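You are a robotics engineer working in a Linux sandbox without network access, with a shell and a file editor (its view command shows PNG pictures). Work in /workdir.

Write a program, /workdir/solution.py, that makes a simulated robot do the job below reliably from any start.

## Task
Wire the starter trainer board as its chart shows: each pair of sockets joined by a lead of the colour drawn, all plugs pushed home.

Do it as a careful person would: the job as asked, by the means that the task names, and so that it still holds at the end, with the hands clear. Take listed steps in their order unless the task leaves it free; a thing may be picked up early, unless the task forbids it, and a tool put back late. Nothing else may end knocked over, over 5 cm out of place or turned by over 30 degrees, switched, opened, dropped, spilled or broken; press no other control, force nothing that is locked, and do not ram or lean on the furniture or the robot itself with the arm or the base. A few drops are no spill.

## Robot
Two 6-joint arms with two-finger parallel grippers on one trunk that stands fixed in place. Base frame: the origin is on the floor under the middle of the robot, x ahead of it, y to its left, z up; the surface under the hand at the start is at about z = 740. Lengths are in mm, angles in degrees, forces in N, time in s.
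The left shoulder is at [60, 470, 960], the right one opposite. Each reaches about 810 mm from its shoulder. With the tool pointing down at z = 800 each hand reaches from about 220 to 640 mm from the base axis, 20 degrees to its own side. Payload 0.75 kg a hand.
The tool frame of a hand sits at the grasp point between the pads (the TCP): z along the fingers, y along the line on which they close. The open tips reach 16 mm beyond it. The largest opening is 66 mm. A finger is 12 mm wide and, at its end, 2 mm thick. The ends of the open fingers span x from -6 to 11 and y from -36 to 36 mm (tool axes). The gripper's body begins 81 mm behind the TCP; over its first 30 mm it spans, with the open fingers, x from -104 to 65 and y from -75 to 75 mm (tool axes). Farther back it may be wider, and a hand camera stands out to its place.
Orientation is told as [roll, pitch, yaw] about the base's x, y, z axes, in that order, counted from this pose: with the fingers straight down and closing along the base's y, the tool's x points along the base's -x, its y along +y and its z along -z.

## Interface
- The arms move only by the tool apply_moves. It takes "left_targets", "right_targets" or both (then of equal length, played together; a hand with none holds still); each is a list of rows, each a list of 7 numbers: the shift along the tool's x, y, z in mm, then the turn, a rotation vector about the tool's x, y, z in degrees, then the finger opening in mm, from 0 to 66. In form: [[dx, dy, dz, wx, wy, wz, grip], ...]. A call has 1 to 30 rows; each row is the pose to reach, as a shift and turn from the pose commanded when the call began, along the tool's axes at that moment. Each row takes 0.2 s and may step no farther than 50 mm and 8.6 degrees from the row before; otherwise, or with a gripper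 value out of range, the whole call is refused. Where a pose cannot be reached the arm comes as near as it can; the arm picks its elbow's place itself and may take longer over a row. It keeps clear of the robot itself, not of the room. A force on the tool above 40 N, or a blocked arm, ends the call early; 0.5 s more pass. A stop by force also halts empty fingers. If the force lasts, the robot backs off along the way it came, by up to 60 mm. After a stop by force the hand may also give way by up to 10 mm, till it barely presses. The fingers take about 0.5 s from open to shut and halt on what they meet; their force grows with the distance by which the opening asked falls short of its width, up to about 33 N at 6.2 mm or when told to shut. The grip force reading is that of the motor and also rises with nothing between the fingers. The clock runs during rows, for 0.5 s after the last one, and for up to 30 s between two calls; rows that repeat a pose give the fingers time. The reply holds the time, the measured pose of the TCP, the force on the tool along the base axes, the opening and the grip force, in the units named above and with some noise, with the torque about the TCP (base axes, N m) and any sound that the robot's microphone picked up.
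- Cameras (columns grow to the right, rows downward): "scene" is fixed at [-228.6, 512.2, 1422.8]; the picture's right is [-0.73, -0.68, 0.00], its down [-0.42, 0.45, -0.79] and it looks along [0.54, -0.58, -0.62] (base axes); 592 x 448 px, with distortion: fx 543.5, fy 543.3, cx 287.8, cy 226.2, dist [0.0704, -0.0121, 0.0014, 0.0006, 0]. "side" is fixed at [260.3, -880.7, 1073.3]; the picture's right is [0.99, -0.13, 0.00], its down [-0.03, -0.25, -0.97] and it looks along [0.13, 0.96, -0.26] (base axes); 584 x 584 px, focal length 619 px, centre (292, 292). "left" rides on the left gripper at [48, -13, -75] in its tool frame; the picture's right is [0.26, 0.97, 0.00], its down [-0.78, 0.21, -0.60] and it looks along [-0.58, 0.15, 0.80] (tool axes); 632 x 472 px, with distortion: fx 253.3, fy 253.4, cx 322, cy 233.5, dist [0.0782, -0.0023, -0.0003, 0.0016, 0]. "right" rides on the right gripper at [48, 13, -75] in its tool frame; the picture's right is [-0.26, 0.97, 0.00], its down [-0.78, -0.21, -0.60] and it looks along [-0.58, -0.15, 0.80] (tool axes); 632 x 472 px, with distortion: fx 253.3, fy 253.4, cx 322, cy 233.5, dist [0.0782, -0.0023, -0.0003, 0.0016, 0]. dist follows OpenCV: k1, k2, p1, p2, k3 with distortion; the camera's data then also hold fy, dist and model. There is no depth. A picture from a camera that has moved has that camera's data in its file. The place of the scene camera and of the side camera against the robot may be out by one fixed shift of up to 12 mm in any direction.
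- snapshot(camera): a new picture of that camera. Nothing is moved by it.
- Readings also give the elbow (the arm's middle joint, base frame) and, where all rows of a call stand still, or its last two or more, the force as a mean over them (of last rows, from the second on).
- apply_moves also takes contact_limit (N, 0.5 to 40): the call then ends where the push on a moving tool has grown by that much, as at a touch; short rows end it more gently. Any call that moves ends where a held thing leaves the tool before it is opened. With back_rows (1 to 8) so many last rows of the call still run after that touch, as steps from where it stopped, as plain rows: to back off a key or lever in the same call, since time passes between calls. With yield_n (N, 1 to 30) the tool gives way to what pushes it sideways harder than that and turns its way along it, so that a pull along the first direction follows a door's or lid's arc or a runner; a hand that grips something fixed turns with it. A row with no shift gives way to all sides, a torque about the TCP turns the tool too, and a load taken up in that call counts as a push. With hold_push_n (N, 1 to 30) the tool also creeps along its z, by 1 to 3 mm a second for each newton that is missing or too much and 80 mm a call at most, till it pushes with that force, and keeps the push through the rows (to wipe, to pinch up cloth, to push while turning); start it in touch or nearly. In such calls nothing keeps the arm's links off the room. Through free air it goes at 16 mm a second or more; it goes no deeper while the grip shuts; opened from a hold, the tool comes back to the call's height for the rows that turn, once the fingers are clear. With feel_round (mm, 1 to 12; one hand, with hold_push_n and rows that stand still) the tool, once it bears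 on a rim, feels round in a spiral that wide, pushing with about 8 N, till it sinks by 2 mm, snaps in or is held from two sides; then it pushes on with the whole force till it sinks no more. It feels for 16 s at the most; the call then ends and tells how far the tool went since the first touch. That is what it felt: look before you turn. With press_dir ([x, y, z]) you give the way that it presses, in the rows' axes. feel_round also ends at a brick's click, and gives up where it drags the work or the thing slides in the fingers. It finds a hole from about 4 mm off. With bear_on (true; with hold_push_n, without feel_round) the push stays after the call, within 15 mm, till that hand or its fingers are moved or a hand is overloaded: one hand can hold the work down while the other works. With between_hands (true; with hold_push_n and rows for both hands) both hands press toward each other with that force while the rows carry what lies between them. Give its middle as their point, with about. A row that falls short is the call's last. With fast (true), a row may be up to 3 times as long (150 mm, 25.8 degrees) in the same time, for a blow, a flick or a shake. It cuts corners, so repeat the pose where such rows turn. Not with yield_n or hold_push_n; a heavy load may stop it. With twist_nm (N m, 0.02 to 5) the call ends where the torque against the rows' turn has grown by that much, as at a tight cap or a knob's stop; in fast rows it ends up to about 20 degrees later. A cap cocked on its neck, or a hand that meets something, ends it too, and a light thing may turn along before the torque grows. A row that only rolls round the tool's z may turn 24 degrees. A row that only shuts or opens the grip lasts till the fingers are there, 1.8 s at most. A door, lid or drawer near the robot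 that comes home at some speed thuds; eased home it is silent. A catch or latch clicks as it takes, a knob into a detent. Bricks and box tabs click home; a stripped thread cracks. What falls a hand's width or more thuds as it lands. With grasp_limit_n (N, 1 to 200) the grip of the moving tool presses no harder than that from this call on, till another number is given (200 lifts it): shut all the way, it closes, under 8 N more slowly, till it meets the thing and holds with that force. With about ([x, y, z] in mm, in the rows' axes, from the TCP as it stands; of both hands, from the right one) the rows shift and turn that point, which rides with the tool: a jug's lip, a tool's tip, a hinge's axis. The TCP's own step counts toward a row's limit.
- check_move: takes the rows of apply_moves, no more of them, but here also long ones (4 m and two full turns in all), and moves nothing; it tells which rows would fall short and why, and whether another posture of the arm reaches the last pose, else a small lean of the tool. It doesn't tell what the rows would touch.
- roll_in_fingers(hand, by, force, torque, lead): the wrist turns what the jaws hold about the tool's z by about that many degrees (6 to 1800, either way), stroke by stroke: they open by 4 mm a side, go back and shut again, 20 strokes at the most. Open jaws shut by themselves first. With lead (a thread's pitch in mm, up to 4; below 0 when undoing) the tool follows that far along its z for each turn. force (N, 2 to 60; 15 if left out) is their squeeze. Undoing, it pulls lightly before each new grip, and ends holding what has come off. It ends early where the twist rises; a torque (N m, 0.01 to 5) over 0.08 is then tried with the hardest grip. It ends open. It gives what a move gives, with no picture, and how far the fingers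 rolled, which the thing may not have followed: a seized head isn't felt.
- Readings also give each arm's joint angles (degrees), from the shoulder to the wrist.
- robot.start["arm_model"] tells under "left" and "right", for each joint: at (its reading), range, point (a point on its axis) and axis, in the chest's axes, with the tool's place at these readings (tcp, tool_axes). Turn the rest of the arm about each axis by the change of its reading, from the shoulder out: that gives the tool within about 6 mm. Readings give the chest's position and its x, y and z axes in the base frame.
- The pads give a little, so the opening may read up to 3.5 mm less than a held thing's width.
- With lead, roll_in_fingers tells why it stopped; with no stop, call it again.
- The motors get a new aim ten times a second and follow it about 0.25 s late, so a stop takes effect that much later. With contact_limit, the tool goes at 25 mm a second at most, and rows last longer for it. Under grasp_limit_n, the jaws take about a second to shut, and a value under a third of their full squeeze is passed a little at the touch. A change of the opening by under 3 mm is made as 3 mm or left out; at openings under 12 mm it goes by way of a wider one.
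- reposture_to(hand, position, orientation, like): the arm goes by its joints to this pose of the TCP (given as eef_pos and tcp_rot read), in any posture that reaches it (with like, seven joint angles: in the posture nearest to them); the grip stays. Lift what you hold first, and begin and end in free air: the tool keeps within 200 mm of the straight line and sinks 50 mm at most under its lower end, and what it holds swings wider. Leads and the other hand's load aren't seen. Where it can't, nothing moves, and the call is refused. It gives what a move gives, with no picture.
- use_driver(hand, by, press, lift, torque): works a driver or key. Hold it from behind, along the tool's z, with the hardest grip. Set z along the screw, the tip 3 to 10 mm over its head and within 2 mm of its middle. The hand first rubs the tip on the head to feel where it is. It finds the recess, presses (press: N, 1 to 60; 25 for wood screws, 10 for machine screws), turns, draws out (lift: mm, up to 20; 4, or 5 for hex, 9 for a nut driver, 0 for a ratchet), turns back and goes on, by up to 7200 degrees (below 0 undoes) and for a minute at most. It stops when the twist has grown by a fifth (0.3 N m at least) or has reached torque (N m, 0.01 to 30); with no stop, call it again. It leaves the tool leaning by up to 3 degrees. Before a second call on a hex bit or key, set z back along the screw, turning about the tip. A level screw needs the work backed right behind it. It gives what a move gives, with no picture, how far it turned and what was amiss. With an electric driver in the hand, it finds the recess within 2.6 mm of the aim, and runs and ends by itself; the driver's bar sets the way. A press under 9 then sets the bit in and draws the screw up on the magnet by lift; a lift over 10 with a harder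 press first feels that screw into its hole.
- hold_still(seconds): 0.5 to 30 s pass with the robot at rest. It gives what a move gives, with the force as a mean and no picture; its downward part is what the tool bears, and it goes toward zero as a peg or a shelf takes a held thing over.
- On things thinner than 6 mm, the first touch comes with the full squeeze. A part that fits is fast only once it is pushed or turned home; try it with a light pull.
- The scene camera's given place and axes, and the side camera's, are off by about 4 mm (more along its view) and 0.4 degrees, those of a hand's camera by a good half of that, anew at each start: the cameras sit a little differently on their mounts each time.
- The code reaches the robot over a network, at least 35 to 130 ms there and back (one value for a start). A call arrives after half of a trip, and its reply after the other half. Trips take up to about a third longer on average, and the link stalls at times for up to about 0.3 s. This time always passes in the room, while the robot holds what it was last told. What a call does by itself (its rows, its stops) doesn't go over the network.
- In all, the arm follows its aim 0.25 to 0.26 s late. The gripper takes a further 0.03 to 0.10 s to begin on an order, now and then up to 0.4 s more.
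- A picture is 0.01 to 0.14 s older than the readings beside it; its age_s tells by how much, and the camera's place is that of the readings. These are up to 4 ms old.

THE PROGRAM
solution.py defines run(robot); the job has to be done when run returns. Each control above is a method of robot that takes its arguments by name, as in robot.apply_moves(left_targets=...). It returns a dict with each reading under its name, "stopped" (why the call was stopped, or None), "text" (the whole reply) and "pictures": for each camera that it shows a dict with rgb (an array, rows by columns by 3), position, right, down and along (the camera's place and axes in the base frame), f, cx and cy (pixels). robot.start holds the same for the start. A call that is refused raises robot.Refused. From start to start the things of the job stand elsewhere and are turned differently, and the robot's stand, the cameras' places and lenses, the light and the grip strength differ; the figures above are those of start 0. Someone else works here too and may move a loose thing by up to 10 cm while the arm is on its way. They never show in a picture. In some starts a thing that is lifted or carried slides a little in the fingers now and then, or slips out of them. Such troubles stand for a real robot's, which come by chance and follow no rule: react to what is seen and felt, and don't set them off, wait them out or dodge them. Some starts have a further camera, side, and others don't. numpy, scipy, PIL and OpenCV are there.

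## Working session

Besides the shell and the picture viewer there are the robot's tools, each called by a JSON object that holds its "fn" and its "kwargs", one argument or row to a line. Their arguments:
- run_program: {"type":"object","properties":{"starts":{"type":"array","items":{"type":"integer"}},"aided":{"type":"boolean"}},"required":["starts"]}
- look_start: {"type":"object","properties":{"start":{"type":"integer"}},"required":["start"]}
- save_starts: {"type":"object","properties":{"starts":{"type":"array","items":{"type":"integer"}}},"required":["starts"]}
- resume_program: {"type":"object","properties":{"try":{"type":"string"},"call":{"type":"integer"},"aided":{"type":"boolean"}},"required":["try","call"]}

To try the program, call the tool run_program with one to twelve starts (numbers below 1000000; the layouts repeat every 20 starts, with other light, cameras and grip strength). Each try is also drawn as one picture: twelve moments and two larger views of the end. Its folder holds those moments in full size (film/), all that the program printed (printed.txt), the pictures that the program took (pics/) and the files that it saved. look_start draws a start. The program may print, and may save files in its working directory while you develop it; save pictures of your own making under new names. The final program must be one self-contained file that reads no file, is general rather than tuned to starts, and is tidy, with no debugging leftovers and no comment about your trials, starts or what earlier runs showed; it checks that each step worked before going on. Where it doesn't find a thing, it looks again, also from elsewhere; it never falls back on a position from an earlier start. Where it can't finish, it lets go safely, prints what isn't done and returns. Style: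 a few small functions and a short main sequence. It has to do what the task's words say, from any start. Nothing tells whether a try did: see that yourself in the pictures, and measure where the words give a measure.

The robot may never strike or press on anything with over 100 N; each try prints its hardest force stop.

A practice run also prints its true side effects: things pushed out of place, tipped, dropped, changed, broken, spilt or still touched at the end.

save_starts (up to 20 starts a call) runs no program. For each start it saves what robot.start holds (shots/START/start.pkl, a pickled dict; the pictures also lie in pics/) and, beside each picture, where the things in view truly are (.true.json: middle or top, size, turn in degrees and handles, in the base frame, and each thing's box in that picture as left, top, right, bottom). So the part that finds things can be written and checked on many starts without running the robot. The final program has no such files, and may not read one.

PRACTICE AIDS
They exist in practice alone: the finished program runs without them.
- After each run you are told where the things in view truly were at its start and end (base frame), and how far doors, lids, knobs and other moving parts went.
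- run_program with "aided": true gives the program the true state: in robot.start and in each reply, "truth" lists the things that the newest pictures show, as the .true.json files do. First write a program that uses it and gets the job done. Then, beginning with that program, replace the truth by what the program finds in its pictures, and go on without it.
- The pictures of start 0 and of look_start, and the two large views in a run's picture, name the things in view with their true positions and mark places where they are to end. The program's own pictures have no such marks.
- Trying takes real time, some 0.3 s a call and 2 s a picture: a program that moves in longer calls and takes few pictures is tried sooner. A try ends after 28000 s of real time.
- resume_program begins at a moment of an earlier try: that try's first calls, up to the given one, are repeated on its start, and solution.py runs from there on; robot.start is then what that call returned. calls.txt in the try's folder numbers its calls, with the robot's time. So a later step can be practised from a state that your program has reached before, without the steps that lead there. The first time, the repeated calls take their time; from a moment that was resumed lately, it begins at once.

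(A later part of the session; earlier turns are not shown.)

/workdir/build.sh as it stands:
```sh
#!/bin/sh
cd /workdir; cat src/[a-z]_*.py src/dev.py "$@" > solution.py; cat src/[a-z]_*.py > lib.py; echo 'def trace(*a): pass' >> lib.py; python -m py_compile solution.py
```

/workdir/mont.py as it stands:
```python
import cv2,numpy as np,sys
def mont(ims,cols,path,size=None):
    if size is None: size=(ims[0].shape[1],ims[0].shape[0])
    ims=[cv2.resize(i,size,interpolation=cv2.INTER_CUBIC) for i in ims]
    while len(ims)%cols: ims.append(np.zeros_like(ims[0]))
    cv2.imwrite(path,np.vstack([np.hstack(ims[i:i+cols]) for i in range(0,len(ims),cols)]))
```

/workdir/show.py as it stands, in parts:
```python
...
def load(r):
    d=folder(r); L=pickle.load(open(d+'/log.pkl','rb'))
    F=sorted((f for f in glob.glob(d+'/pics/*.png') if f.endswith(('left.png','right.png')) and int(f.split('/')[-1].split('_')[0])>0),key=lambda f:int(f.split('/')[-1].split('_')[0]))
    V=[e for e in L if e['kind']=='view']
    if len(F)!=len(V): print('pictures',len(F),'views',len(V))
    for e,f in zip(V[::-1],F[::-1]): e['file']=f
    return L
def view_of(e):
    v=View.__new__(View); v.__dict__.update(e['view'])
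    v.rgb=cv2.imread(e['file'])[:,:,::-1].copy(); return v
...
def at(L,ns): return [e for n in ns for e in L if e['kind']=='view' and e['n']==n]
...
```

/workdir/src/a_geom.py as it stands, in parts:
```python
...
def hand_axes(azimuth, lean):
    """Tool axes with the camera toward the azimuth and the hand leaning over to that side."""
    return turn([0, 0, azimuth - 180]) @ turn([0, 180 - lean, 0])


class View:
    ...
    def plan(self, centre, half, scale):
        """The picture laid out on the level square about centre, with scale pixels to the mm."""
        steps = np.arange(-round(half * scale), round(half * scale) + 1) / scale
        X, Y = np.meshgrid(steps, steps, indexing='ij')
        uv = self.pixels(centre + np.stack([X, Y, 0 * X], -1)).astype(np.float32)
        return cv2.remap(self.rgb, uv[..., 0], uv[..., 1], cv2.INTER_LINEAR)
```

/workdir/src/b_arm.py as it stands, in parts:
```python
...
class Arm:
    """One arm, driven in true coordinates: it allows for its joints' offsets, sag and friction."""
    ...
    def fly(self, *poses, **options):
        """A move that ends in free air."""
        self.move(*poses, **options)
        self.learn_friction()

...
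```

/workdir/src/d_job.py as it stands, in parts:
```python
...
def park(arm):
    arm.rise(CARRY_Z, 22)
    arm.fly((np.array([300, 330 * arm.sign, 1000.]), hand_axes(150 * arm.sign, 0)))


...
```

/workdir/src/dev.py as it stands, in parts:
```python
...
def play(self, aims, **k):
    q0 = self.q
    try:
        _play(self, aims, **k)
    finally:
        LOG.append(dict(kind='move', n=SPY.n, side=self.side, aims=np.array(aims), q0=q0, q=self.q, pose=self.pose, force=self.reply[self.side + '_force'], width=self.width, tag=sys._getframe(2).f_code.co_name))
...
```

View /workdir/v/a.png

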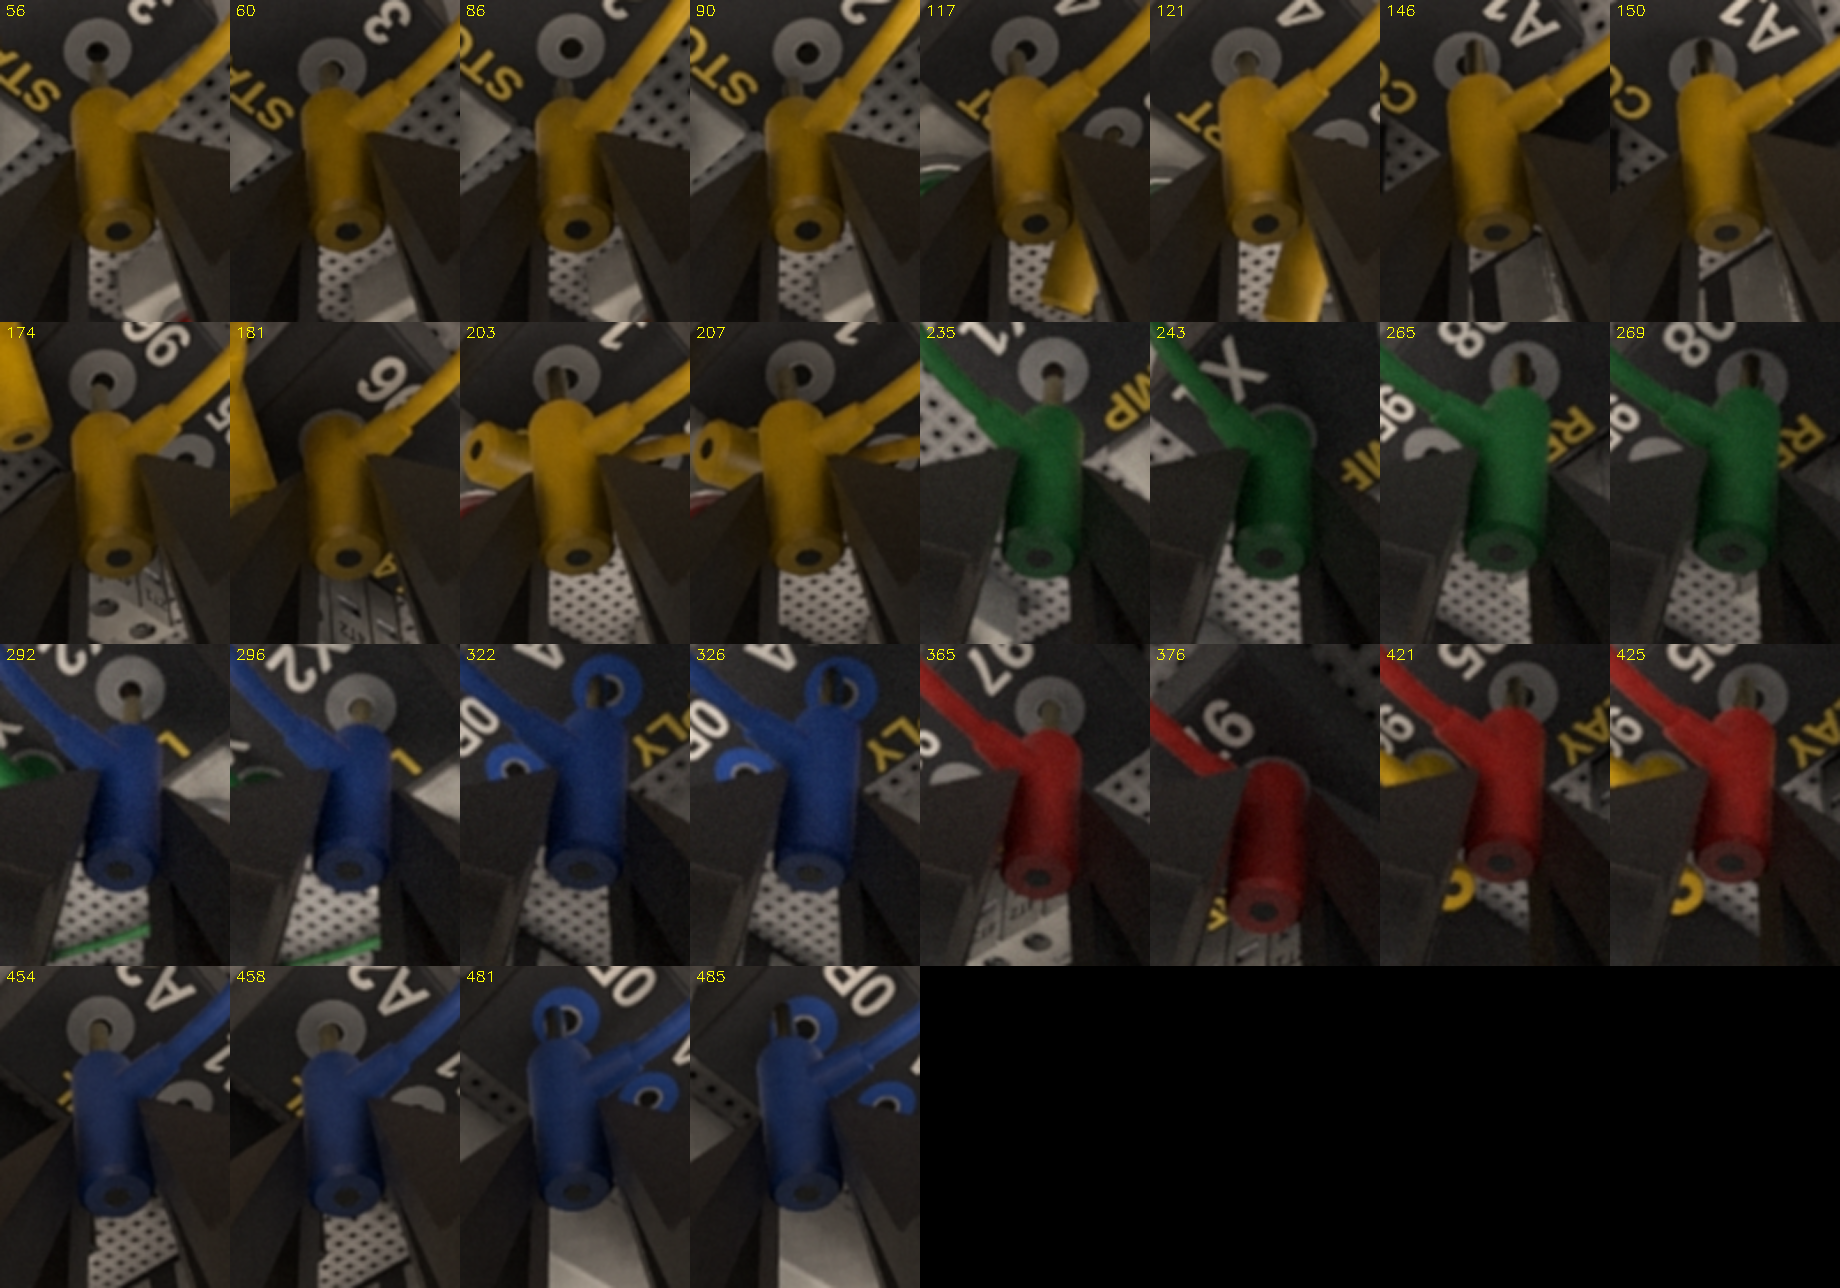

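View /workdir/v/b.png

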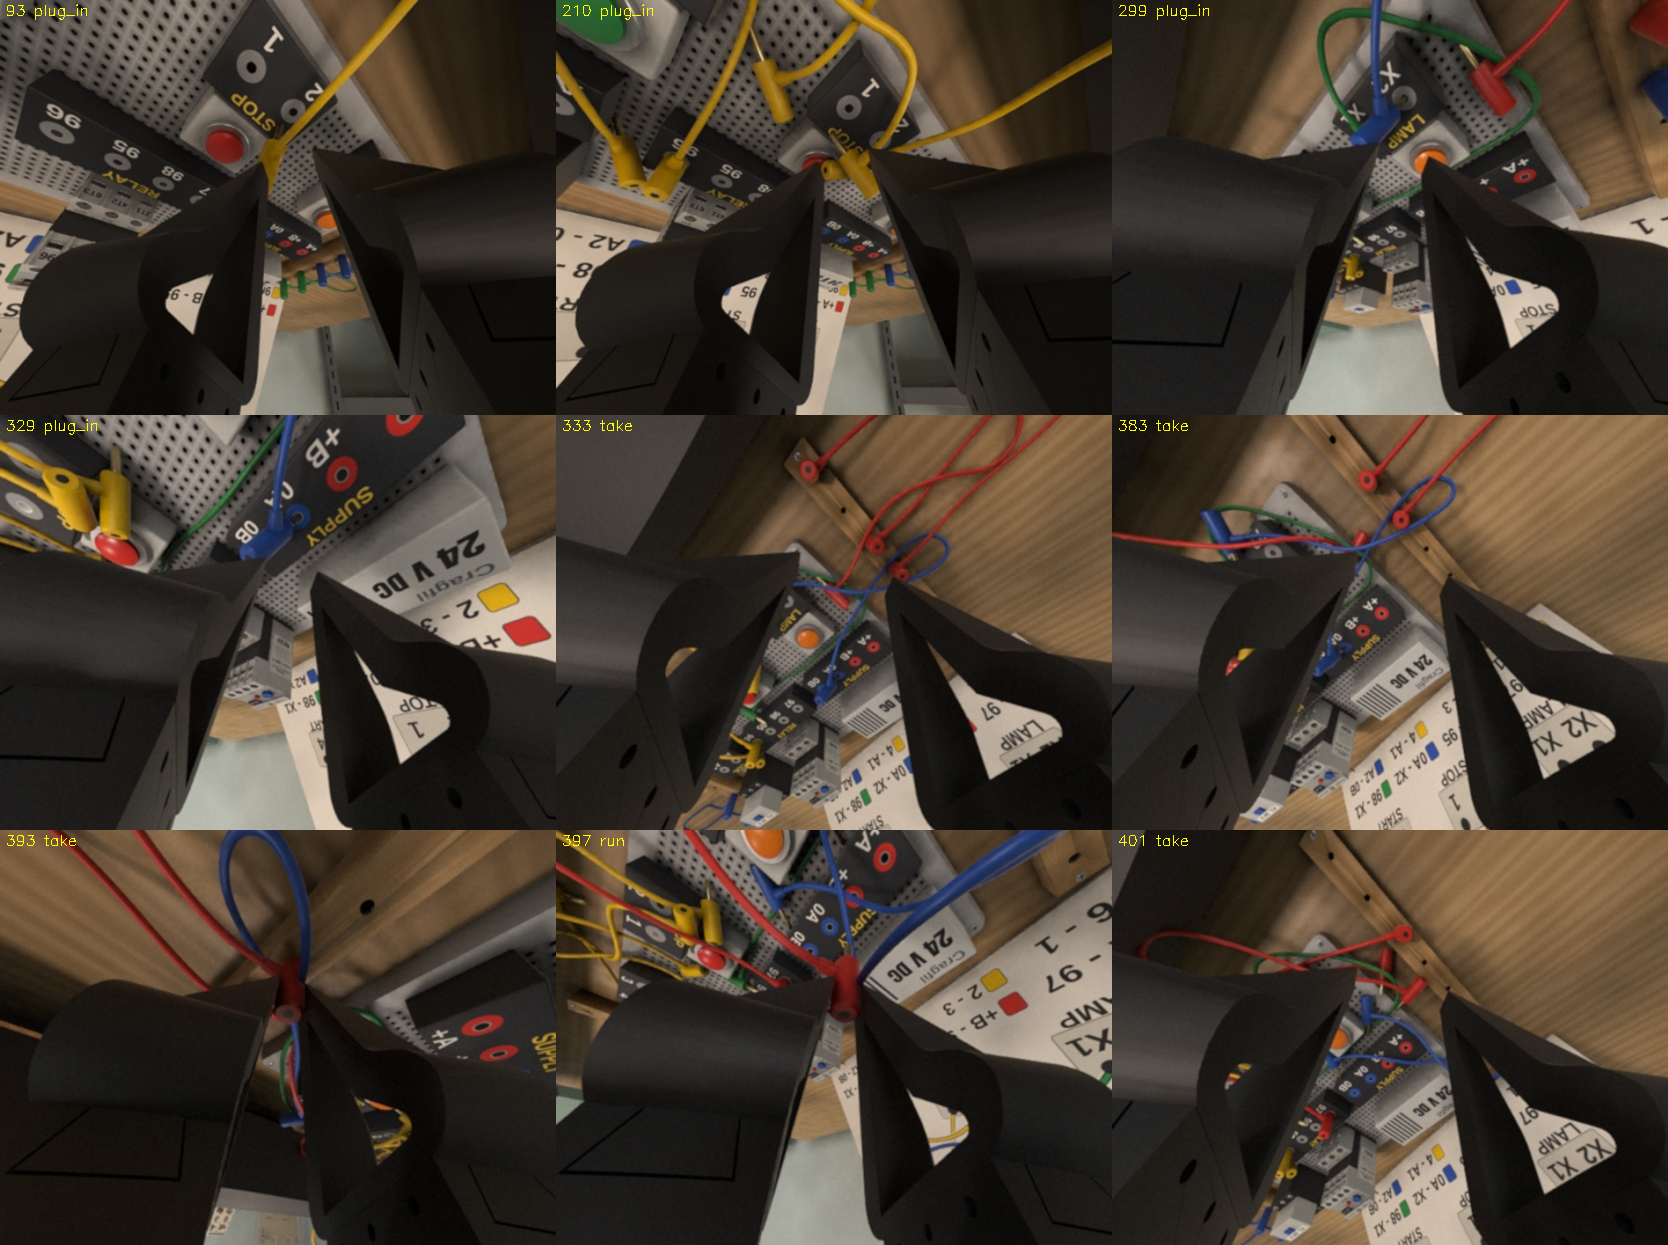

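```bash
cd /workdir; python - <<'E'
from show import *
L=load(8)
ims=[]
for e in at(L,[36,66,127,249,302,464]):
    v=view_of(e); s=1 if e['side']=='left' else -1
    p=v.plan(np.array([330,200*s,755.]),260,1.2)[::-1,::-1,::-1].copy()
    for x in range(100,600,50):
        r=int((330+260-x)*1.2); cv2.line(p,(0,r),(8,r),(0,255,255)); cv2.putText(p,str(x),(10,r+4),0,.35,(0,255,255))
    for y in range(-450,500,50):
        c=int((200*s+260-y)*1.2); cv2.line(p,(c,0),(c,8),(0,255,255)); cv2.putText(p,str(y),(c-12,20),0,.35,(0,255,255))
    ims.append(p)
mont(ims,3,'v/a.png')
E
```

```text
(no output)
```

View /workdir/v/a.png

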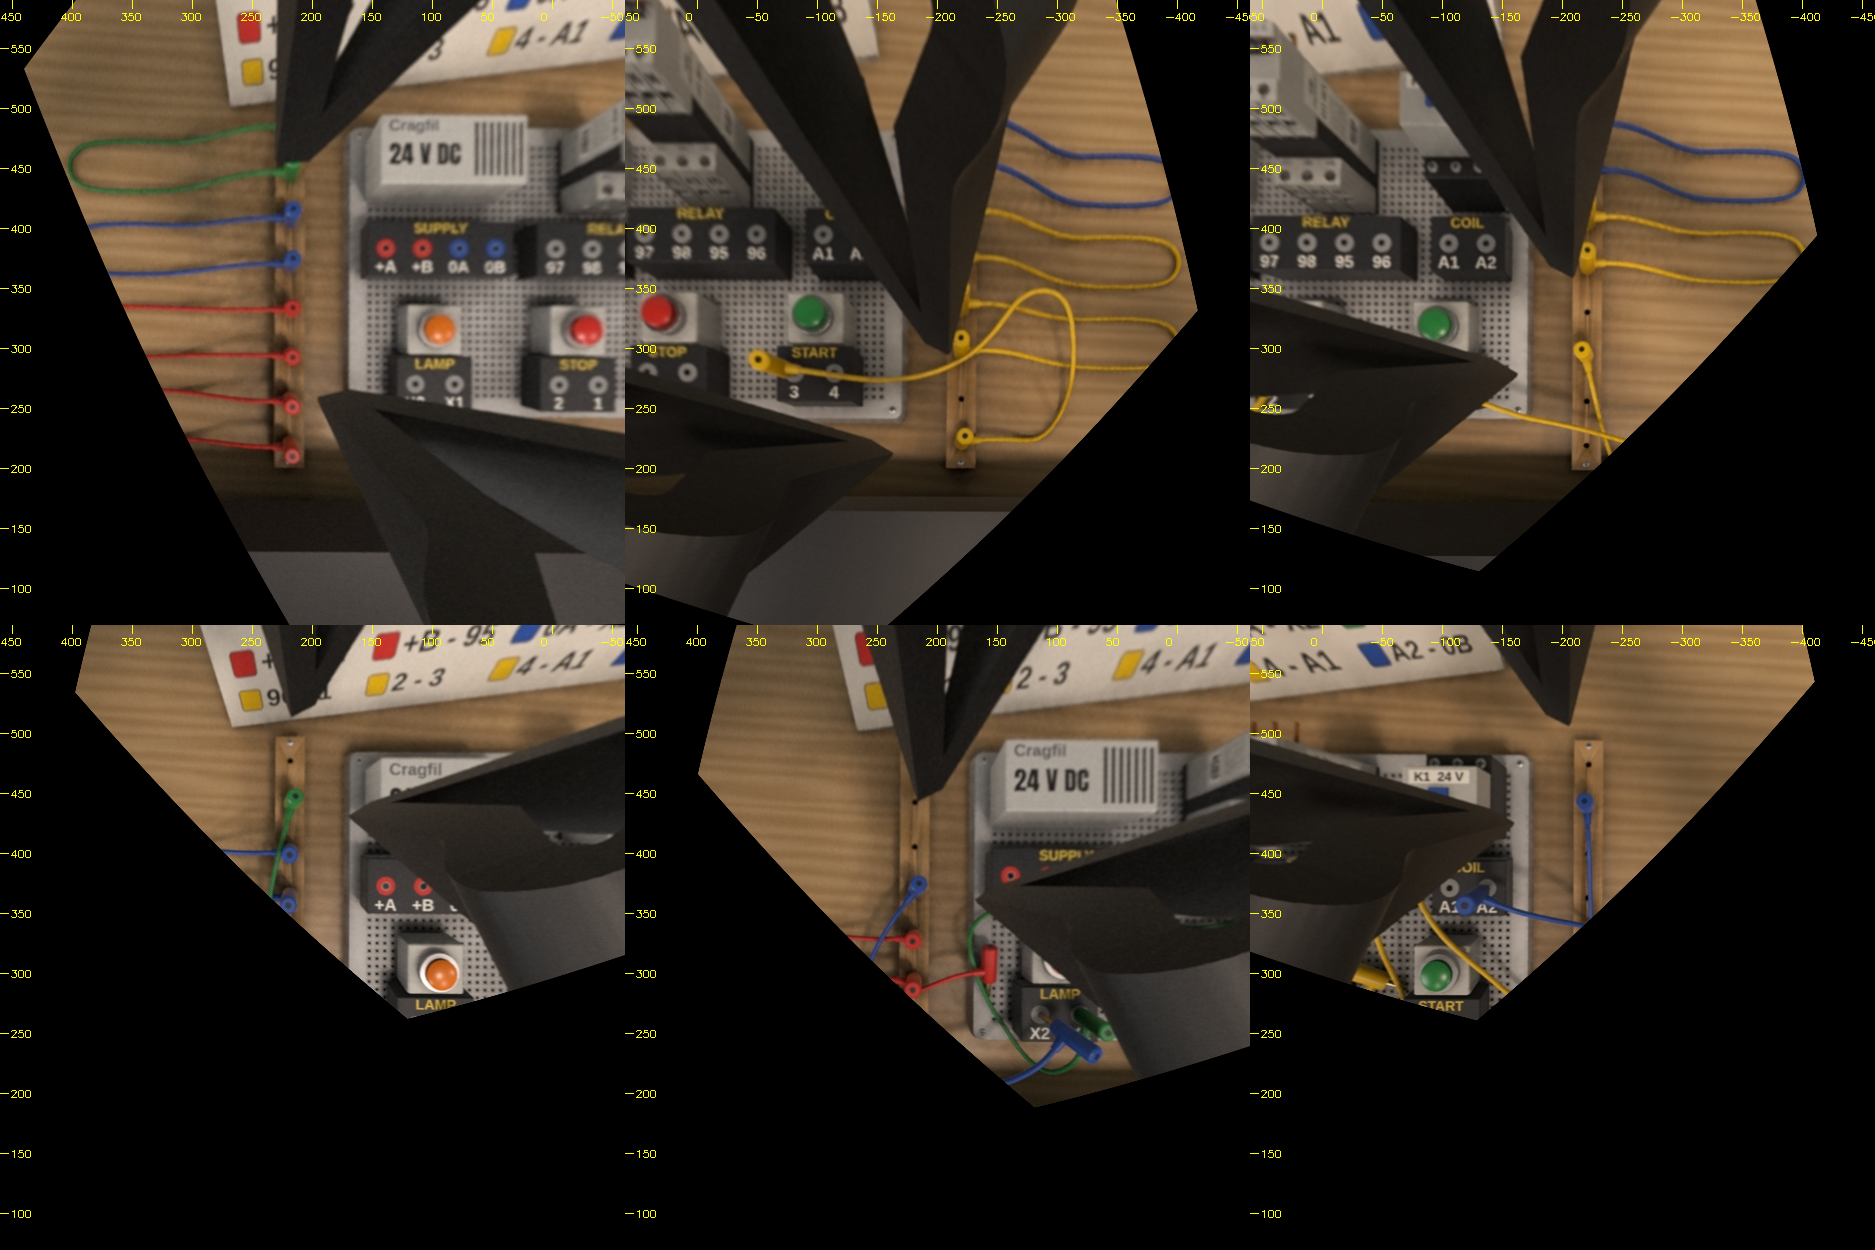

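```bash
cd /workdir; which gcc cc g++ clang; python - <<'E'
from show import *
L=load(8); M=[e for e in L if e['kind']=='move']
for lo,hi in [(49,58),(69,75),(80,88),(100,105),(197,205)]:
    prev=None
    for e in M:
        if lo<=e['n']<=hi:
            print(e['n'],e['tag'][:7],len(e['aims']),'daim',(e['aims'][-1]-prev) if prev is not None else '', 'dq',e['q']-e['q0'],'lag',e['aims'][-1]-e['q'])
            prev=e['aims'][-1]
    print()
import matplotlib
E
```

```text
49 fly 18 daim  dq [ 18.56  15.71  -8.32 -18.09 -27.09 118.73] lag [-0.03  0.53  0.66 -0.16 -0.35  0.1 ]
51 fly 3 daim [-0.31  1.46  0.43 -0.11 -2.06  0.09] dq [-0.22  1.58  0.34 -0.17 -1.8   0.07] lag [-0.11  0.49  0.65 -0.12 -0.58  0.25]
52 fly 2 daim [ 0.28 -2.09  0.13 -0.06 -0.13 -0.  ] dq [ 0.13 -0.05  0.3  -0.52 -0.54  0.67] lag [ 0.04 -1.55  0.48  0.34 -0.16 -0.42]
53 fly 2 daim [-0.28  0.    0.04 -0.06  0.51 -0.3 ] dq [ 0.03 -0.12  0.44 -0.15 -0.12  0.06] lag [-0.27 -1.43  0.07  0.43  0.47 -0.78]
54 fly 2 daim [ 0.   -0.   -0.83 -0.   -0.    0.  ] dq [-0.03  0.04 -0.68  0.12  0.74 -0.24] lag [-0.23 -1.47 -0.08  0.31 -0.27 -0.54]
55 fly 2 daim [-0.    0.    0.74  0.   -0.48 -0.  ] dq [-0.02 -0.12  0.19 -0.04 -0.47  0.02] lag [-0.21 -1.35  0.46  0.35 -0.27 -0.57]
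57 plug_in 3 daim [-0.    2.92  0.26 -0.04 -1.17  0.05] dq [-0.08  0.64  0.07  0.28 -0.81 -0.33] lag [-0.13  0.95  0.63 -0.1  -0.61 -0.01]
58 plug_in 2 daim [ 0.14 -0.8   0.21  0.02  0.43  0.14] dq [-0.04 -0.03  0.15  0.03  0.07 -0.06] lag [ 0.04  0.18  0.68 -0.11 -0.25  0.19]

70 fly 5 daim  dq [-0.19  5.13  0.53  2.98 -4.91 -4.11] lag [-0.1   0.9   0.56 -0.33 -0.41  0.19]
71 fly 2 daim [ 0.34  0.06  0.08 -0.03 -0.08  0.28] dq [-0.    0.15  0.04  0.03 -0.11  0.02] lag [ 0.24  0.82  0.61 -0.39 -0.38  0.45]
72 fly 2 daim [-0. -0.  0.  0. -0. -0.] dq [ 0.    0.    0.07  0.03 -0.06 -0.04] lag [ 0.23  0.82  0.54 -0.43 -0.32  0.49]
73 fly 2 daim [-0. -0.  0.  0. -0. -0.] dq [ 0.03  0.03 -0.03 -0.07  0.08  0.08] lag [ 0.21  0.78  0.57 -0.36 -0.39  0.42]
74 fly 2 daim [ 0.   -0.96  0.    0.   -0.   -0.  ] dq [ 0.14  0.03 -0.02 -0.18 -0.    0.27] lag [ 0.07 -0.21  0.59 -0.18 -0.39  0.14]
75 take 2 daim [0. 0. 0. 0. 0. 0.] dq [-0.   -0.02  0.02  0.2  -0.02 -0.26] lag [ 0.07 -0.2   0.56 -0.38 -0.37  0.4 ]

81 fly 3 daim  dq [-0.34  1.3   0.27 -0.02 -1.43 -0.18] lag [-0.09  0.54  0.72  0.3  -0.74 -0.19]
82 fly 2 daim [ 0.26 -1.89  0.11 -0.   -0.12  0.  ] dq [-0.02 -0.    0.35  0.19 -0.68 -0.13] lag [ 0.19 -1.34  0.48  0.11 -0.18 -0.05]
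83 fly 2 daim [-0.   -0.   -0.4  -0.    0.55  0.03] dq [ 0.01 -0.03  0.04 -0.   -0.    0.01] lag [ 0.18 -1.31  0.04  0.11  0.37 -0.03]
84 fly 2 daim [-0.  0. -0.  0.  0. -0.] dq [ 0.   -0.02 -0.01  0.    0.03 -0.  ] lag [ 0.18 -1.29  0.05  0.11  0.35 -0.03]
85 fly 2 daim [ 0.  0. -0. -0.  0.  0.] dq [ 0.01 -0.02  0.01 -0.    0.01  0.01] lag [ 0.17 -1.27  0.04  0.11  0.34 -0.04]
87 plug_in 3 daim [-0.    2.54  0.67 -0.05 -1.43  0.07] dq [-0.    0.4   0.13 -0.52 -0.81  0.54] lag [ 0.15  0.95  0.47  0.53 -0.19 -0.45]
88 plug_in 2 daim [ 0.    0.39 -0.55  0.04  0.79 -0.05] dq [-0.11  0.06 -0.18  0.44  0.26 -0.91] lag [0.26 1.29 0.09 0.14 0.35 0.41]

101 fly 5 daim  dq [ 0.09  4.16  0.82  1.04 -4.83 -1.48] lag [-0.13  0.41  0.67 -0.46 -0.14 -0.09]
102 fly 2 daim [-0.09 -1.91  0.04  0.27  0.62 -0.02] dq [ 0.01  0.02  0.06  0.3   0.82 -0.21] lag [-0.22 -1.53  0.65 -0.49 -0.33  0.11]
103 fly 2 daim [ 0.   -0.    0.    0.   -0.55 -0.04] dq [ 0.02 -0.05  0.04 -0.15 -0.17  0.03] lag [-0.25 -1.48  0.61 -0.34 -0.71  0.04]
104 fly 2 daim [-0. -0.  0.  0. -0. -0.] dq [-0.02  0.05 -0.12 -0.04  0.09 -0.07] lag [-0.23 -1.53  0.73 -0.3  -0.8   0.11]
105 fly 2 daim [ 0.  0. -0. -0.  0.  0.] dq [ 0.03 -0.08  0.07 -0.03 -0.14  0.05] lag [-0.26 -1.45  0.66 -0.27 -0.67  0.06]

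198 fly 3 daim  dq [ 0.16  0.95  0.68 -0.52 -1.72  0.2 ] lag [ 0.15  0.78  0.46  0.16 -0.59  0.21]
199 fly 2 daim [-0.12  0.06  0.06 -0.   -0.04  0.  ] dq [ 0.02  0.06  0.18 -0.04 -0.24  0.44] lag [ 0.    0.78  0.33  0.2  -0.4  -0.23]
200 fly 2 daim [-0.    0.   -0.38  0.    0.7   0.25] dq [-0.   -0.01  0.1  -0.01 -0.1   0.01] lag [ 0.01  0.79 -0.15  0.2   0.4   0.01]
201 fly 2 daim [ 0.   -0.   -0.38  0.   -0.   -0.  ] dq [-0.03 -0.01 -0.07  0.09  0.37 -0.1 ] lag [ 0.04  0.8  -0.46  0.12  0.03  0.12]
202 fly 2 daim [-0.   -0.    0.38 -0.   -0.7   0.  ] dq [ 0.04  0.16 -0.16 -0.41 -0.16  0.45] lag [ 0.    0.64  0.08  0.52 -0.51 -0.33]
204 plug_in 4 daim [-0.    0.76  0.63 -0.05 -1.01  0.07] dq [-0.    0.52  0.17 -0.16 -1.25  0.18] lag [ 0.03  0.97  0.38  0.48 -0.15 -0.19]
205 plug_in 2 daim [ 0.    0.27 -0.15  0.04  1.09 -0.02] dq [-0.04 -0.01 -0.01  0.2   0.1  -0.19] lag [ 0.06  1.25  0.24  0.32  0.84 -0.02]
which: no gcc in (/usr/local/sbin:/usr/local/bin:/usr/sbin:/usr/bin:/sbin:/bin)
which: no cc in (/usr/local/sbin:/usr/local/bin:/usr/sbin:/usr/bin:/sbin:/bin)
which: no g++ in (/usr/local/sbin:/usr/local/bin:/usr/sbin:/usr/bin:/sbin:/bin)
which: no clang in (/usr/local/sbin:/usr/local/bin:/usr/sbin:/usr/bin:/sbin:/bin)
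Traceback (most recent call last):
  File "<stdin>", line 10, in <module>
ModuleNotFoundError: No module named 'matplotlib'
```

```bash
cd /workdir; cat > src/x1.py <<'E'

def _run(robot):
    L, R = Arm(robot, 'left'), Arm(robot, 'right')
    park(L)
    R.fly((np.array([300, -100, 880.]), hand_axes(-120, 15)))
    base = R.q_aim.copy()
    for j, step, n in [(0, .1, 6), (4, .15, 7), (3, .15, 7), (1, .3, 6), (2, .15, 7)]:
        for k in list(range(1, n + 1)) + list(range(n - 1, -n - 1, -1)) + [0]:
            a = base.copy(); a[j] += k * step
            R.play([a, a])
            print(j, '%.2f' % (k * step), R.q - base, R.reply['right_joint angles'])
    for k in range(6):
        R.play([base] * 10)
        print('still', R.q - base)
E
sed -i 's/ and .joints allow. not in l\]/ and "joints allow" not in l and "stops so far" not in l]/' src/dev.py; ./build.sh src/x1.py
```

```text
(no output)
```

{"fn": "run_program", "kwargs": {
  "starts": [1]
}}

```text
start 1: the program ran to its end; ended at 123 s after 113 calls; force stops 0; side effects: none; picture: runs/009_start1/film.png
truly, at the start (base frame, mm): red patch lead middle [237.0, 323.0, 750.0]; red banana plug middle [219.0, 220.0, 769.0], turned 180.0 degrees; red banana plug middle [255.0, 220.0, 769.0], turned 180.0 degrees; red patch lead middle [309.0, 323.0, 750.0]; red banana plug middle [291.0, 220.0, 769.0], turned 180.0 degrees; red banana plug middle [327.0, 220.0, 769.0], turned 180.0 degrees; blue patch lead middle [381.0, 323.0, 750.0]; blue banana plug middle [363.0, 220.0, 769.0], turned 180.0 degrees; blue banana plug middle [399.0, 220.0, 769.0], turned 180.0 degrees; green patch lead middle [453.0, 323.0, 750.0]; green banana plug middle [435.0, 220.0, 769.0], turned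 180.0 degrees; green banana plug middle [471.0, 220.0, 769.0], turned 180.0 degrees; yellow patch lead middle [237.0, -323.0, 750.0]; yellow banana plug middle [219.0, -220.0, 769.0], turned 0.0 degrees; yellow banana plug middle [255.0, -220.0, 769.0], turned 0.0 degrees; yellow patch lead middle [309.0, -323.0, 750.0]
truly, at the end (base frame, mm): red patch lead middle [237.0, 323.0, 750.0]; red banana plug middle [219.0, 220.0, 769.0], turned 180.0 degrees; red banana plug middle [255.0, 220.0, 769.0], turned 180.0 degrees; red patch lead middle [309.0, 323.0, 750.0]; red banana plug middle [291.0, 220.0, 769.0], turned 180.0 degrees; red banana plug middle [327.0, 220.0, 769.0], turned 180.0 degrees; blue patch lead middle [381.0, 323.0, 750.0]; blue banana plug middle [363.0, 220.0, 769.0], turned 180.0 degrees; blue banana plug middle [399.0, 220.0, 769.0], turned 180.0 degrees; green patch lead middle [453.0, 323.0, 750.0]; green banana plug middle [435.0, 220.0, 769.0], turned 180.0 degrees; green banana plug middle [471.0, 220.0, 769.0], turned 180.0 degrees; yellow patch lead middle [237.0, -323.0, 750.0]; yellow banana plug middle [219.0, -220.0, 769.0], turned 0.0 degrees; yellow banana plug middle [255.0, -220.0, 769.0], turned 0.0 degrees; yellow patch lead middle [309.0, -323.0, 750.0]
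 42.5, -4.7]
1 -1.50 [ 0.11 -0.21 -0.23 -0.07  0.2   0.1 ] [56.6, 15.6, 0.0, 107.5, 1.4, 42.5, -4.5]
1 -1.80 [ 0.12 -0.33 -0.23  0.09  0.23 -0.  ] [56.6, 15.5, 0.0, 107.5, 1.6, 42.5, -4.7]
1 0.00 [ 0.12 -0.33 -0.13  0.15 -0.06 -0.15] [56.6, 15.5, 0.0, 107.6, 1.6, 42.2, -4.7]
2 0.15 [ 0.08 -0.37 -0.03  0.46 -0.11 -0.41] [56.6, 15.5, 0.0, 107.6, 1.9, 42.3, -4.9]
2 0.30 [ 0.1  -0.32 -0.04  0.45 -0.05 -0.38] [56.6, 15.5, 0.0, 107.6, 1.9, 42.3, -4.9]
2 0.45 [ 0.1  -0.32  0.12  0.44 -0.11 -0.38] [56.6, 15.5, 0.0, 107.8, 1.9, 42.3, -4.9]
2 0.60 [ 0.09 -0.3   0.1  -0.14  0.06 -0.06] [56.6, 15.5, 0.0, 107.8, 1.3, 42.3, -4.6]
2 0.75 [ 0.09 -0.33  0.21 -0.13 -0.02 -0.07] [56.6, 15.5, 0.0, 107.9, 1.3, 42.3, -4.6]
2 0.90 [ 0.08 -0.28  0.63 -0.03  0.01 -0.16] [56.6, 15.5, 0.0, 108.3, 1.5, 42.3, -4.7]
2 1.05 [ 0.14 -0.33  0.9  -0.06 -0.11 -0.09] [56.6, 15.5, 0.0, 108.5, 1.5, 42.3, -4.8]
2 0.90 [ 0.07 -0.3   0.86  0.1   0.01 -0.27] [56.6, 15.5, 0.0, 108.5, 1.5, 42.3, -4.8]
2 0.75 [ 0.08 -0.32  0.89  0.1   0.   -0.26] [56.6, 15.5, 0.0, 108.5, 1.5, 42.4, -4.8]
2 0.60 [ 0.1  -0.31  0.8  -0.03  0.17  0.14] [56.6, 15.5, 0.0, 108.4, 1.5, 42.5, -4.5]
2 0.45 [ 0.1  -0.27  0.51  0.01  0.33  0.02] [56.6, 15.5, 0.0, 108.2, 1.5, 42.6, -4.5]
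2 0.30 [ 0.03 -0.29  0.35  0.06  0.21 -0.08] [56.6, 15.5, 0.0, 108.0, 1.5, 42.6, -4.5]
2 0.15 [ 0.01 -0.22  0.1   0.08  0.29 -0.11] [56.6, 15.6, 0.0, 107.8, 1.5, 42.6, -4.6]
2 0.00 [ 0.06 -0.2   0.04 -0.09  0.32  0.07] [56.6, 15.6, 0.0, 107.8, 1.5, 42.6, -4.6]
2 -0.15 [ 0.05 -0.22 -0.14  0.24  0.24 -0.18] [56.6, 15.6, 0.0, 107.6, 1.8, 42.5, -4.9]
2 -0.30 [ 0.05 -0.24 -0.08  0.26  0.11 -0.2 ] [56.5, 15.6, 0.0, 107.6, 1.8, 42.5, -4.9]
2 -0.45 [-0.02 -0.2  -0.33  0.29  0.22 -0.28] [56.5, 15.6, 0.0, 107.4, 1.8, 42.5, -4.9]
2 -0.60 [-0.04 -0.19 -0.57  0.31  0.23 -0.31] [56.5, 15.6, 0.0, 107.1, 1.8, 42.6, -4.9]
2 -0.75 [-0.04 -0.16 -0.81  0.32  0.36 -0.32] [56.5, 15.6, 0.0, 106.9, 1.8, 42.7, -4.9]
2 -0.90 [ 0.01 -0.15 -0.85 -0.09  0.26 -0.07] [56.5, 15.6, 0.0, 106.9, 1.4, 42.6, -4.7]
2 -1.05 [ 0.01 -0.17 -0.88  0.07  0.21 -0.18] [56.5, 15.6, 0.0, 106.8, 1.6, 42.5, -4.8]
2 0.00 [-0.   -0.16 -0.52  0.34  0.16 -0.4 ] [56.5, 15.6, 0.0, 107.2, 1.9, 42.5, -5.1]
still [-0.04 -0.12 -0.47  0.34  0.17 -0.44]
still [-0.07 -0.13 -0.38  0.35  0.1  -0.48]
still [-0.12 -0.06 -0.45  0.47  0.21 -0.52]
still [-0.11 -0.11 -0.39  0.47  0.19 -0.51]
still [-0.12 -0.1  -0.35  0.47  0.15 -0.52]
still [-0.13 -0.08 -0.36  0.48  0.13 -0.54]
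[113 123s] real time 80.00034737586975
```

```bash
cd /workdir; cut -d']' -f1 runs/009*/printed.txt | awk '{printf "%s |", $0; if (NR%2==0) print ""}'
```

```text
0 0.10 [ 0.24 -0.5  -0.39 -0.1   0.04  0.35 |0 0.20 [ 0.22 -0.45 -0.35 -0.09 -0.04  0.33 |
0 0.30 [ 0.23 -0.45 -0.36  0.35  0.1  -0.37 |0 0.40 [ 0.24 -0.44 -0.3   0.34  0.12 -0.36 |
0 0.50 [ 0.39 -0.42 -0.26  0.28  0.05 -0.17 |0 0.60 [ 0.39 -0.42 -0.24  0.32  0.04 -0.3  |
0 0.50 [ 0.39 -0.41 -0.2   0.28 -0.01 -0.17 |0 0.40 [ 0.48 -0.36 -0.25 -0.02  0.07  0.04 |
0 0.30 [ 0.5  -0.39 -0.18 -0.03  0.03  0.07 |0 0.20 [ 0.44 -0.4  -0.14  0.03  0.01 -0.13 |
0 0.10 [ 0.21 -0.35 -0.17  0.15  0.29 -0.26 |0 0.00 [ 0.09 -0.32 -0.21  0.12  0.31 -0.15 |
0 -0.10 [-0.04 -0.34 -0.2   0.14  0.32 -0.19 |0 -0.20 [-0.16 -0.34 -0.21  0.18  0.33 -0.34 |
0 -0.30 [-0.36 -0.31 -0.18  0.21  0.08 -0.36 |0 -0.40 [-0.37 -0.32 -0.16  0.21  0.05 -0.38 |
0 -0.50 [-0.56 -0.32 -0.16  0.21  0.05 -0.36 |0 -0.60 [-0.57 -0.32 -0.13  0.21  0.03 -0.37 |
0 0.00 [-0.05 -0.28 -0.19 -0.01  0.23 -0.1  |4 0.15 [-0.04 -0.26 -0.21 -0.01  0.24 -0.09 |
4 0.30 [-0.07 -0.32 -0.14  0.26  0.54 -0.31 |4 0.45 [-0.08 -0.3  -0.19  0.26  0.57 -0.32 |
4 0.60 [-0.08 -0.29 -0.18  0.26  0.55 -0.32 |4 0.75 [-0.07 -0.26 -0.23  0.24  0.67 -0.3  |
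4 0.90 [-0.19 -0.27 -0.18  0.54  0.95 -0.63 |4 1.05 [-0.18 -0.25 -0.21  0.23  1.04 -0.39 |
4 0.90 [-0.16 -0.25 -0.21  0.22  1.04 -0.36 |4 0.75 [-0.15 -0.23 -0.23  0.22  1.05 -0.35 |
4 0.60 [-0.15 -0.26 -0.22  0.25  0.86 -0.38 |4 0.45 [-0.15 -0.24 -0.23  0.28  0.85 -0.5  |
4 0.30 [-0.15 -0.22 -0.25  0.28  0.86 -0.49 |4 0.15 [-0.14 -0.21 -0.28  0.28  0.87 -0.48 |
4 0.00 [-0.13 -0.18 -0.3   0.58  0.49 -0.61 |4 -0.15 [-0.15 -0.17 -0.27  0.08  0.11 -0.36 |
4 -0.30 [-0.1  -0.16 -0.26 -0.08  0.08 -0.19 |4 -0.45 [-0.08 -0.16 -0.26 -0.09  0.08 -0.16 |
4 -0.60 [-0.08 -0.18 -0.26  0.18 -0.28 -0.17 |4 -0.75 [-0.06 -0.16 -0.31  0.17 -0.25 -0.15 |
4 -0.90 [-0.08 -0.14 -0.35  0.21 -0.24 -0.29 |4 -1.05 [-0.06 -0.1  -0.38  0.52 -0.64 -0.4  |
4 0.00 [-0.1  -0.14 -0.3   0.48  0.03 -0.5  |3 0.15 [-0.1  -0.11 -0.37  0.47  0.16 -0.5  |
3 0.30 [-0.09 -0.09 -0.34  0.46  0.13 -0.48 |3 0.45 [-0.02 -0.11 -0.3   0.4   0.09 -0.27 |
3 0.60 [-0.02 -0.11 -0.29  0.85  0.11 -0.22 |3 0.75 [-0.03 -0.13 -0.22  0.85  0.05 -0.22 |
3 0.90 [-0.02 -0.09 -0.27  0.83  0.17 -0.2  |3 1.05 [ 0.04 -0.1  -0.24  0.78  0.14 -0.01 |
3 0.90 [ 0.02 -0.15 -0.14  0.79  0.09 -0.04 |3 0.75 [ 0.02 -0.14 -0.13  0.79  0.07 -0.04 |
3 0.60 [-0.02 -0.13 -0.11  0.95  0.06 -0.2  |3 0.45 [-0.03 -0.14 -0.09  0.95  0.04 -0.21 |
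3 0.30 [-0.03 -0.12 -0.08  0.96  0.02 -0.21 |3 0.15 [ 0.02 -0.06 -0.15 -0.04  0.08  0.37 |
3 0.00 [ 0.01 -0.04 -0.19 -0.03  0.09  0.37 |3 -0.15 [ 0.04 -0.04 -0.19  0.03  0.1  -0.23 |
3 -0.30 [ 0.03 -0.03 -0.2   0.03  0.1  -0.25 |3 -0.45 [-0.13 -0.03 -0.21  0.24  0.12 -0.55 |
3 -0.60 [-0.08 -0.07 -0.17 -0.74  0.06  0.03 |3 -0.75 [-0.07 -0.05 -0.19 -0.74  0.07  0.04 |
3 -0.90 [-0.07 -0.04 -0.18 -0.74  0.05  0.04 |3 -1.05 [-0.07 -0.04 -0.18 -0.74  0.05  0.04 |
3 0.00 [-0.06 -0.06 -0.2  -0.19  0.12  0.12 |1 0.30 [ 0.01 -0.07 -0.17  0.04  0.1   0.12 |
1 0.60 [-0.01  0.1  -0.22  0.3   0.1  -0.   |1 0.90 [ 0.02  0.23 -0.2   0.29 -0.05  0.04 |
1 1.20 [-0.02  0.63 -0.26  0.41  0.11 -0.1  |1 1.50 [-0.05  0.79 -0.2   0.4   0.1  -0.12 |
1 1.80 [ 0.    1.2  -0.32  0.34  0.2  -0.03 |1 1.50 [-0.01  1.2  -0.29  0.35  0.18 -0.05 |
1 1.20 [ 0.    1.21 -0.31  0.35  0.19 -0.04 |1 0.90 [-0.04  1.21 -0.31  0.38  0.29 -0.2  |
1 0.60 [-0.02  1.15 -0.2   0.14  0.02 -0.1  |1 0.30 [-0.02  1.13 -0.18  0.13  0.13 -0.09 |
1 0.00 [-0.04  1.1  -0.17  0.17  0.14 -0.24 |1 -0.30 [-0.06  1.11 -0.23  0.13  0.5  -0.23 |
1 -0.60 [-0.09  0.97 -0.21  0.05  0.41 -0.29 |1 -0.90 [-0.03  0.58 -0.2  -0.04  0.08 -0.16 |
1 -1.20 [-0.03  0.44 -0.29 -0.03  0.21 -0.16 |1 -1.50 [ 0.11 -0.21 -0.23 -0.07  0.2   0.1  |
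1 -1.80 [ 0.12 -0.33 -0.23  0.09  0.23 -0.   |1 0.00 [ 0.12 -0.33 -0.13  0.15 -0.06 -0.15 |
2 0.15 [ 0.08 -0.37 -0.03  0.46 -0.11 -0.41 |2 0.30 [ 0.1  -0.32 -0.04  0.45 -0.05 -0.38 |
2 0.45 [ 0.1  -0.32  0.12  0.44 -0.11 -0.38 |2 0.60 [ 0.09 -0.3   0.1  -0.14  0.06 -0.06 |
2 0.75 [ 0.09 -0.33  0.21 -0.13 -0.02 -0.07 |2 0.90 [ 0.08 -0.28  0.63 -0.03  0.01 -0.16 |
2 1.05 [ 0.14 -0.33  0.9  -0.06 -0.11 -0.09 |2 0.90 [ 0.07 -0.3   0.86  0.1   0.01 -0.27 |
2 0.75 [ 0.08 -0.32  0.89  0.1   0.   -0.26 |2 0.60 [ 0.1  -0.31  0.8  -0.03  0.17  0.14 |
2 0.45 [ 0.1  -0.27  0.51  0.01  0.33  0.02 |2 0.30 [ 0.03 -0.29  0.35  0.06  0.21 -0.08 |
2 0.15 [ 0.01 -0.22  0.1   0.08  0.29 -0.11 |2 0.00 [ 0.06 -0.2   0.04 -0.09  0.32  0.07 |
2 -0.15 [ 0.05 -0.22 -0.14  0.24  0.24 -0.18 |2 -0.30 [ 0.05 -0.24 -0.08  0.26  0.11 -0.2  |
2 -0.45 [-0.02 -0.2  -0.33  0.29  0.22 -0.28 |2 -0.60 [-0.04 -0.19 -0.57  0.31  0.23 -0.31 |
2 -0.75 [-0.04 -0.16 -0.81  0.32  0.36 -0.32 |2 -0.90 [ 0.01 -0.15 -0.85 -0.09  0.26 -0.07 |
2 -1.05 [ 0.01 -0.17 -0.88  0.07  0.21 -0.18 |2 0.00 [-0.   -0.16 -0.52  0.34  0.16 -0.4  |
still [-0.04 -0.12 -0.47  0.34  0.17 -0.44 |still [-0.07 -0.13 -0.38  0.35  0.1  -0.48 |
still [-0.12 -0.06 -0.45  0.47  0.21 -0.52 |still [-0.11 -0.11 -0.39  0.47  0.19 -0.51 |
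still [-0.12 -0.1  -0.35  0.47  0.15 -0.52 |still [-0.13 -0.08 -0.36  0.48  0.13 -0.54 |
[113 123s |
```

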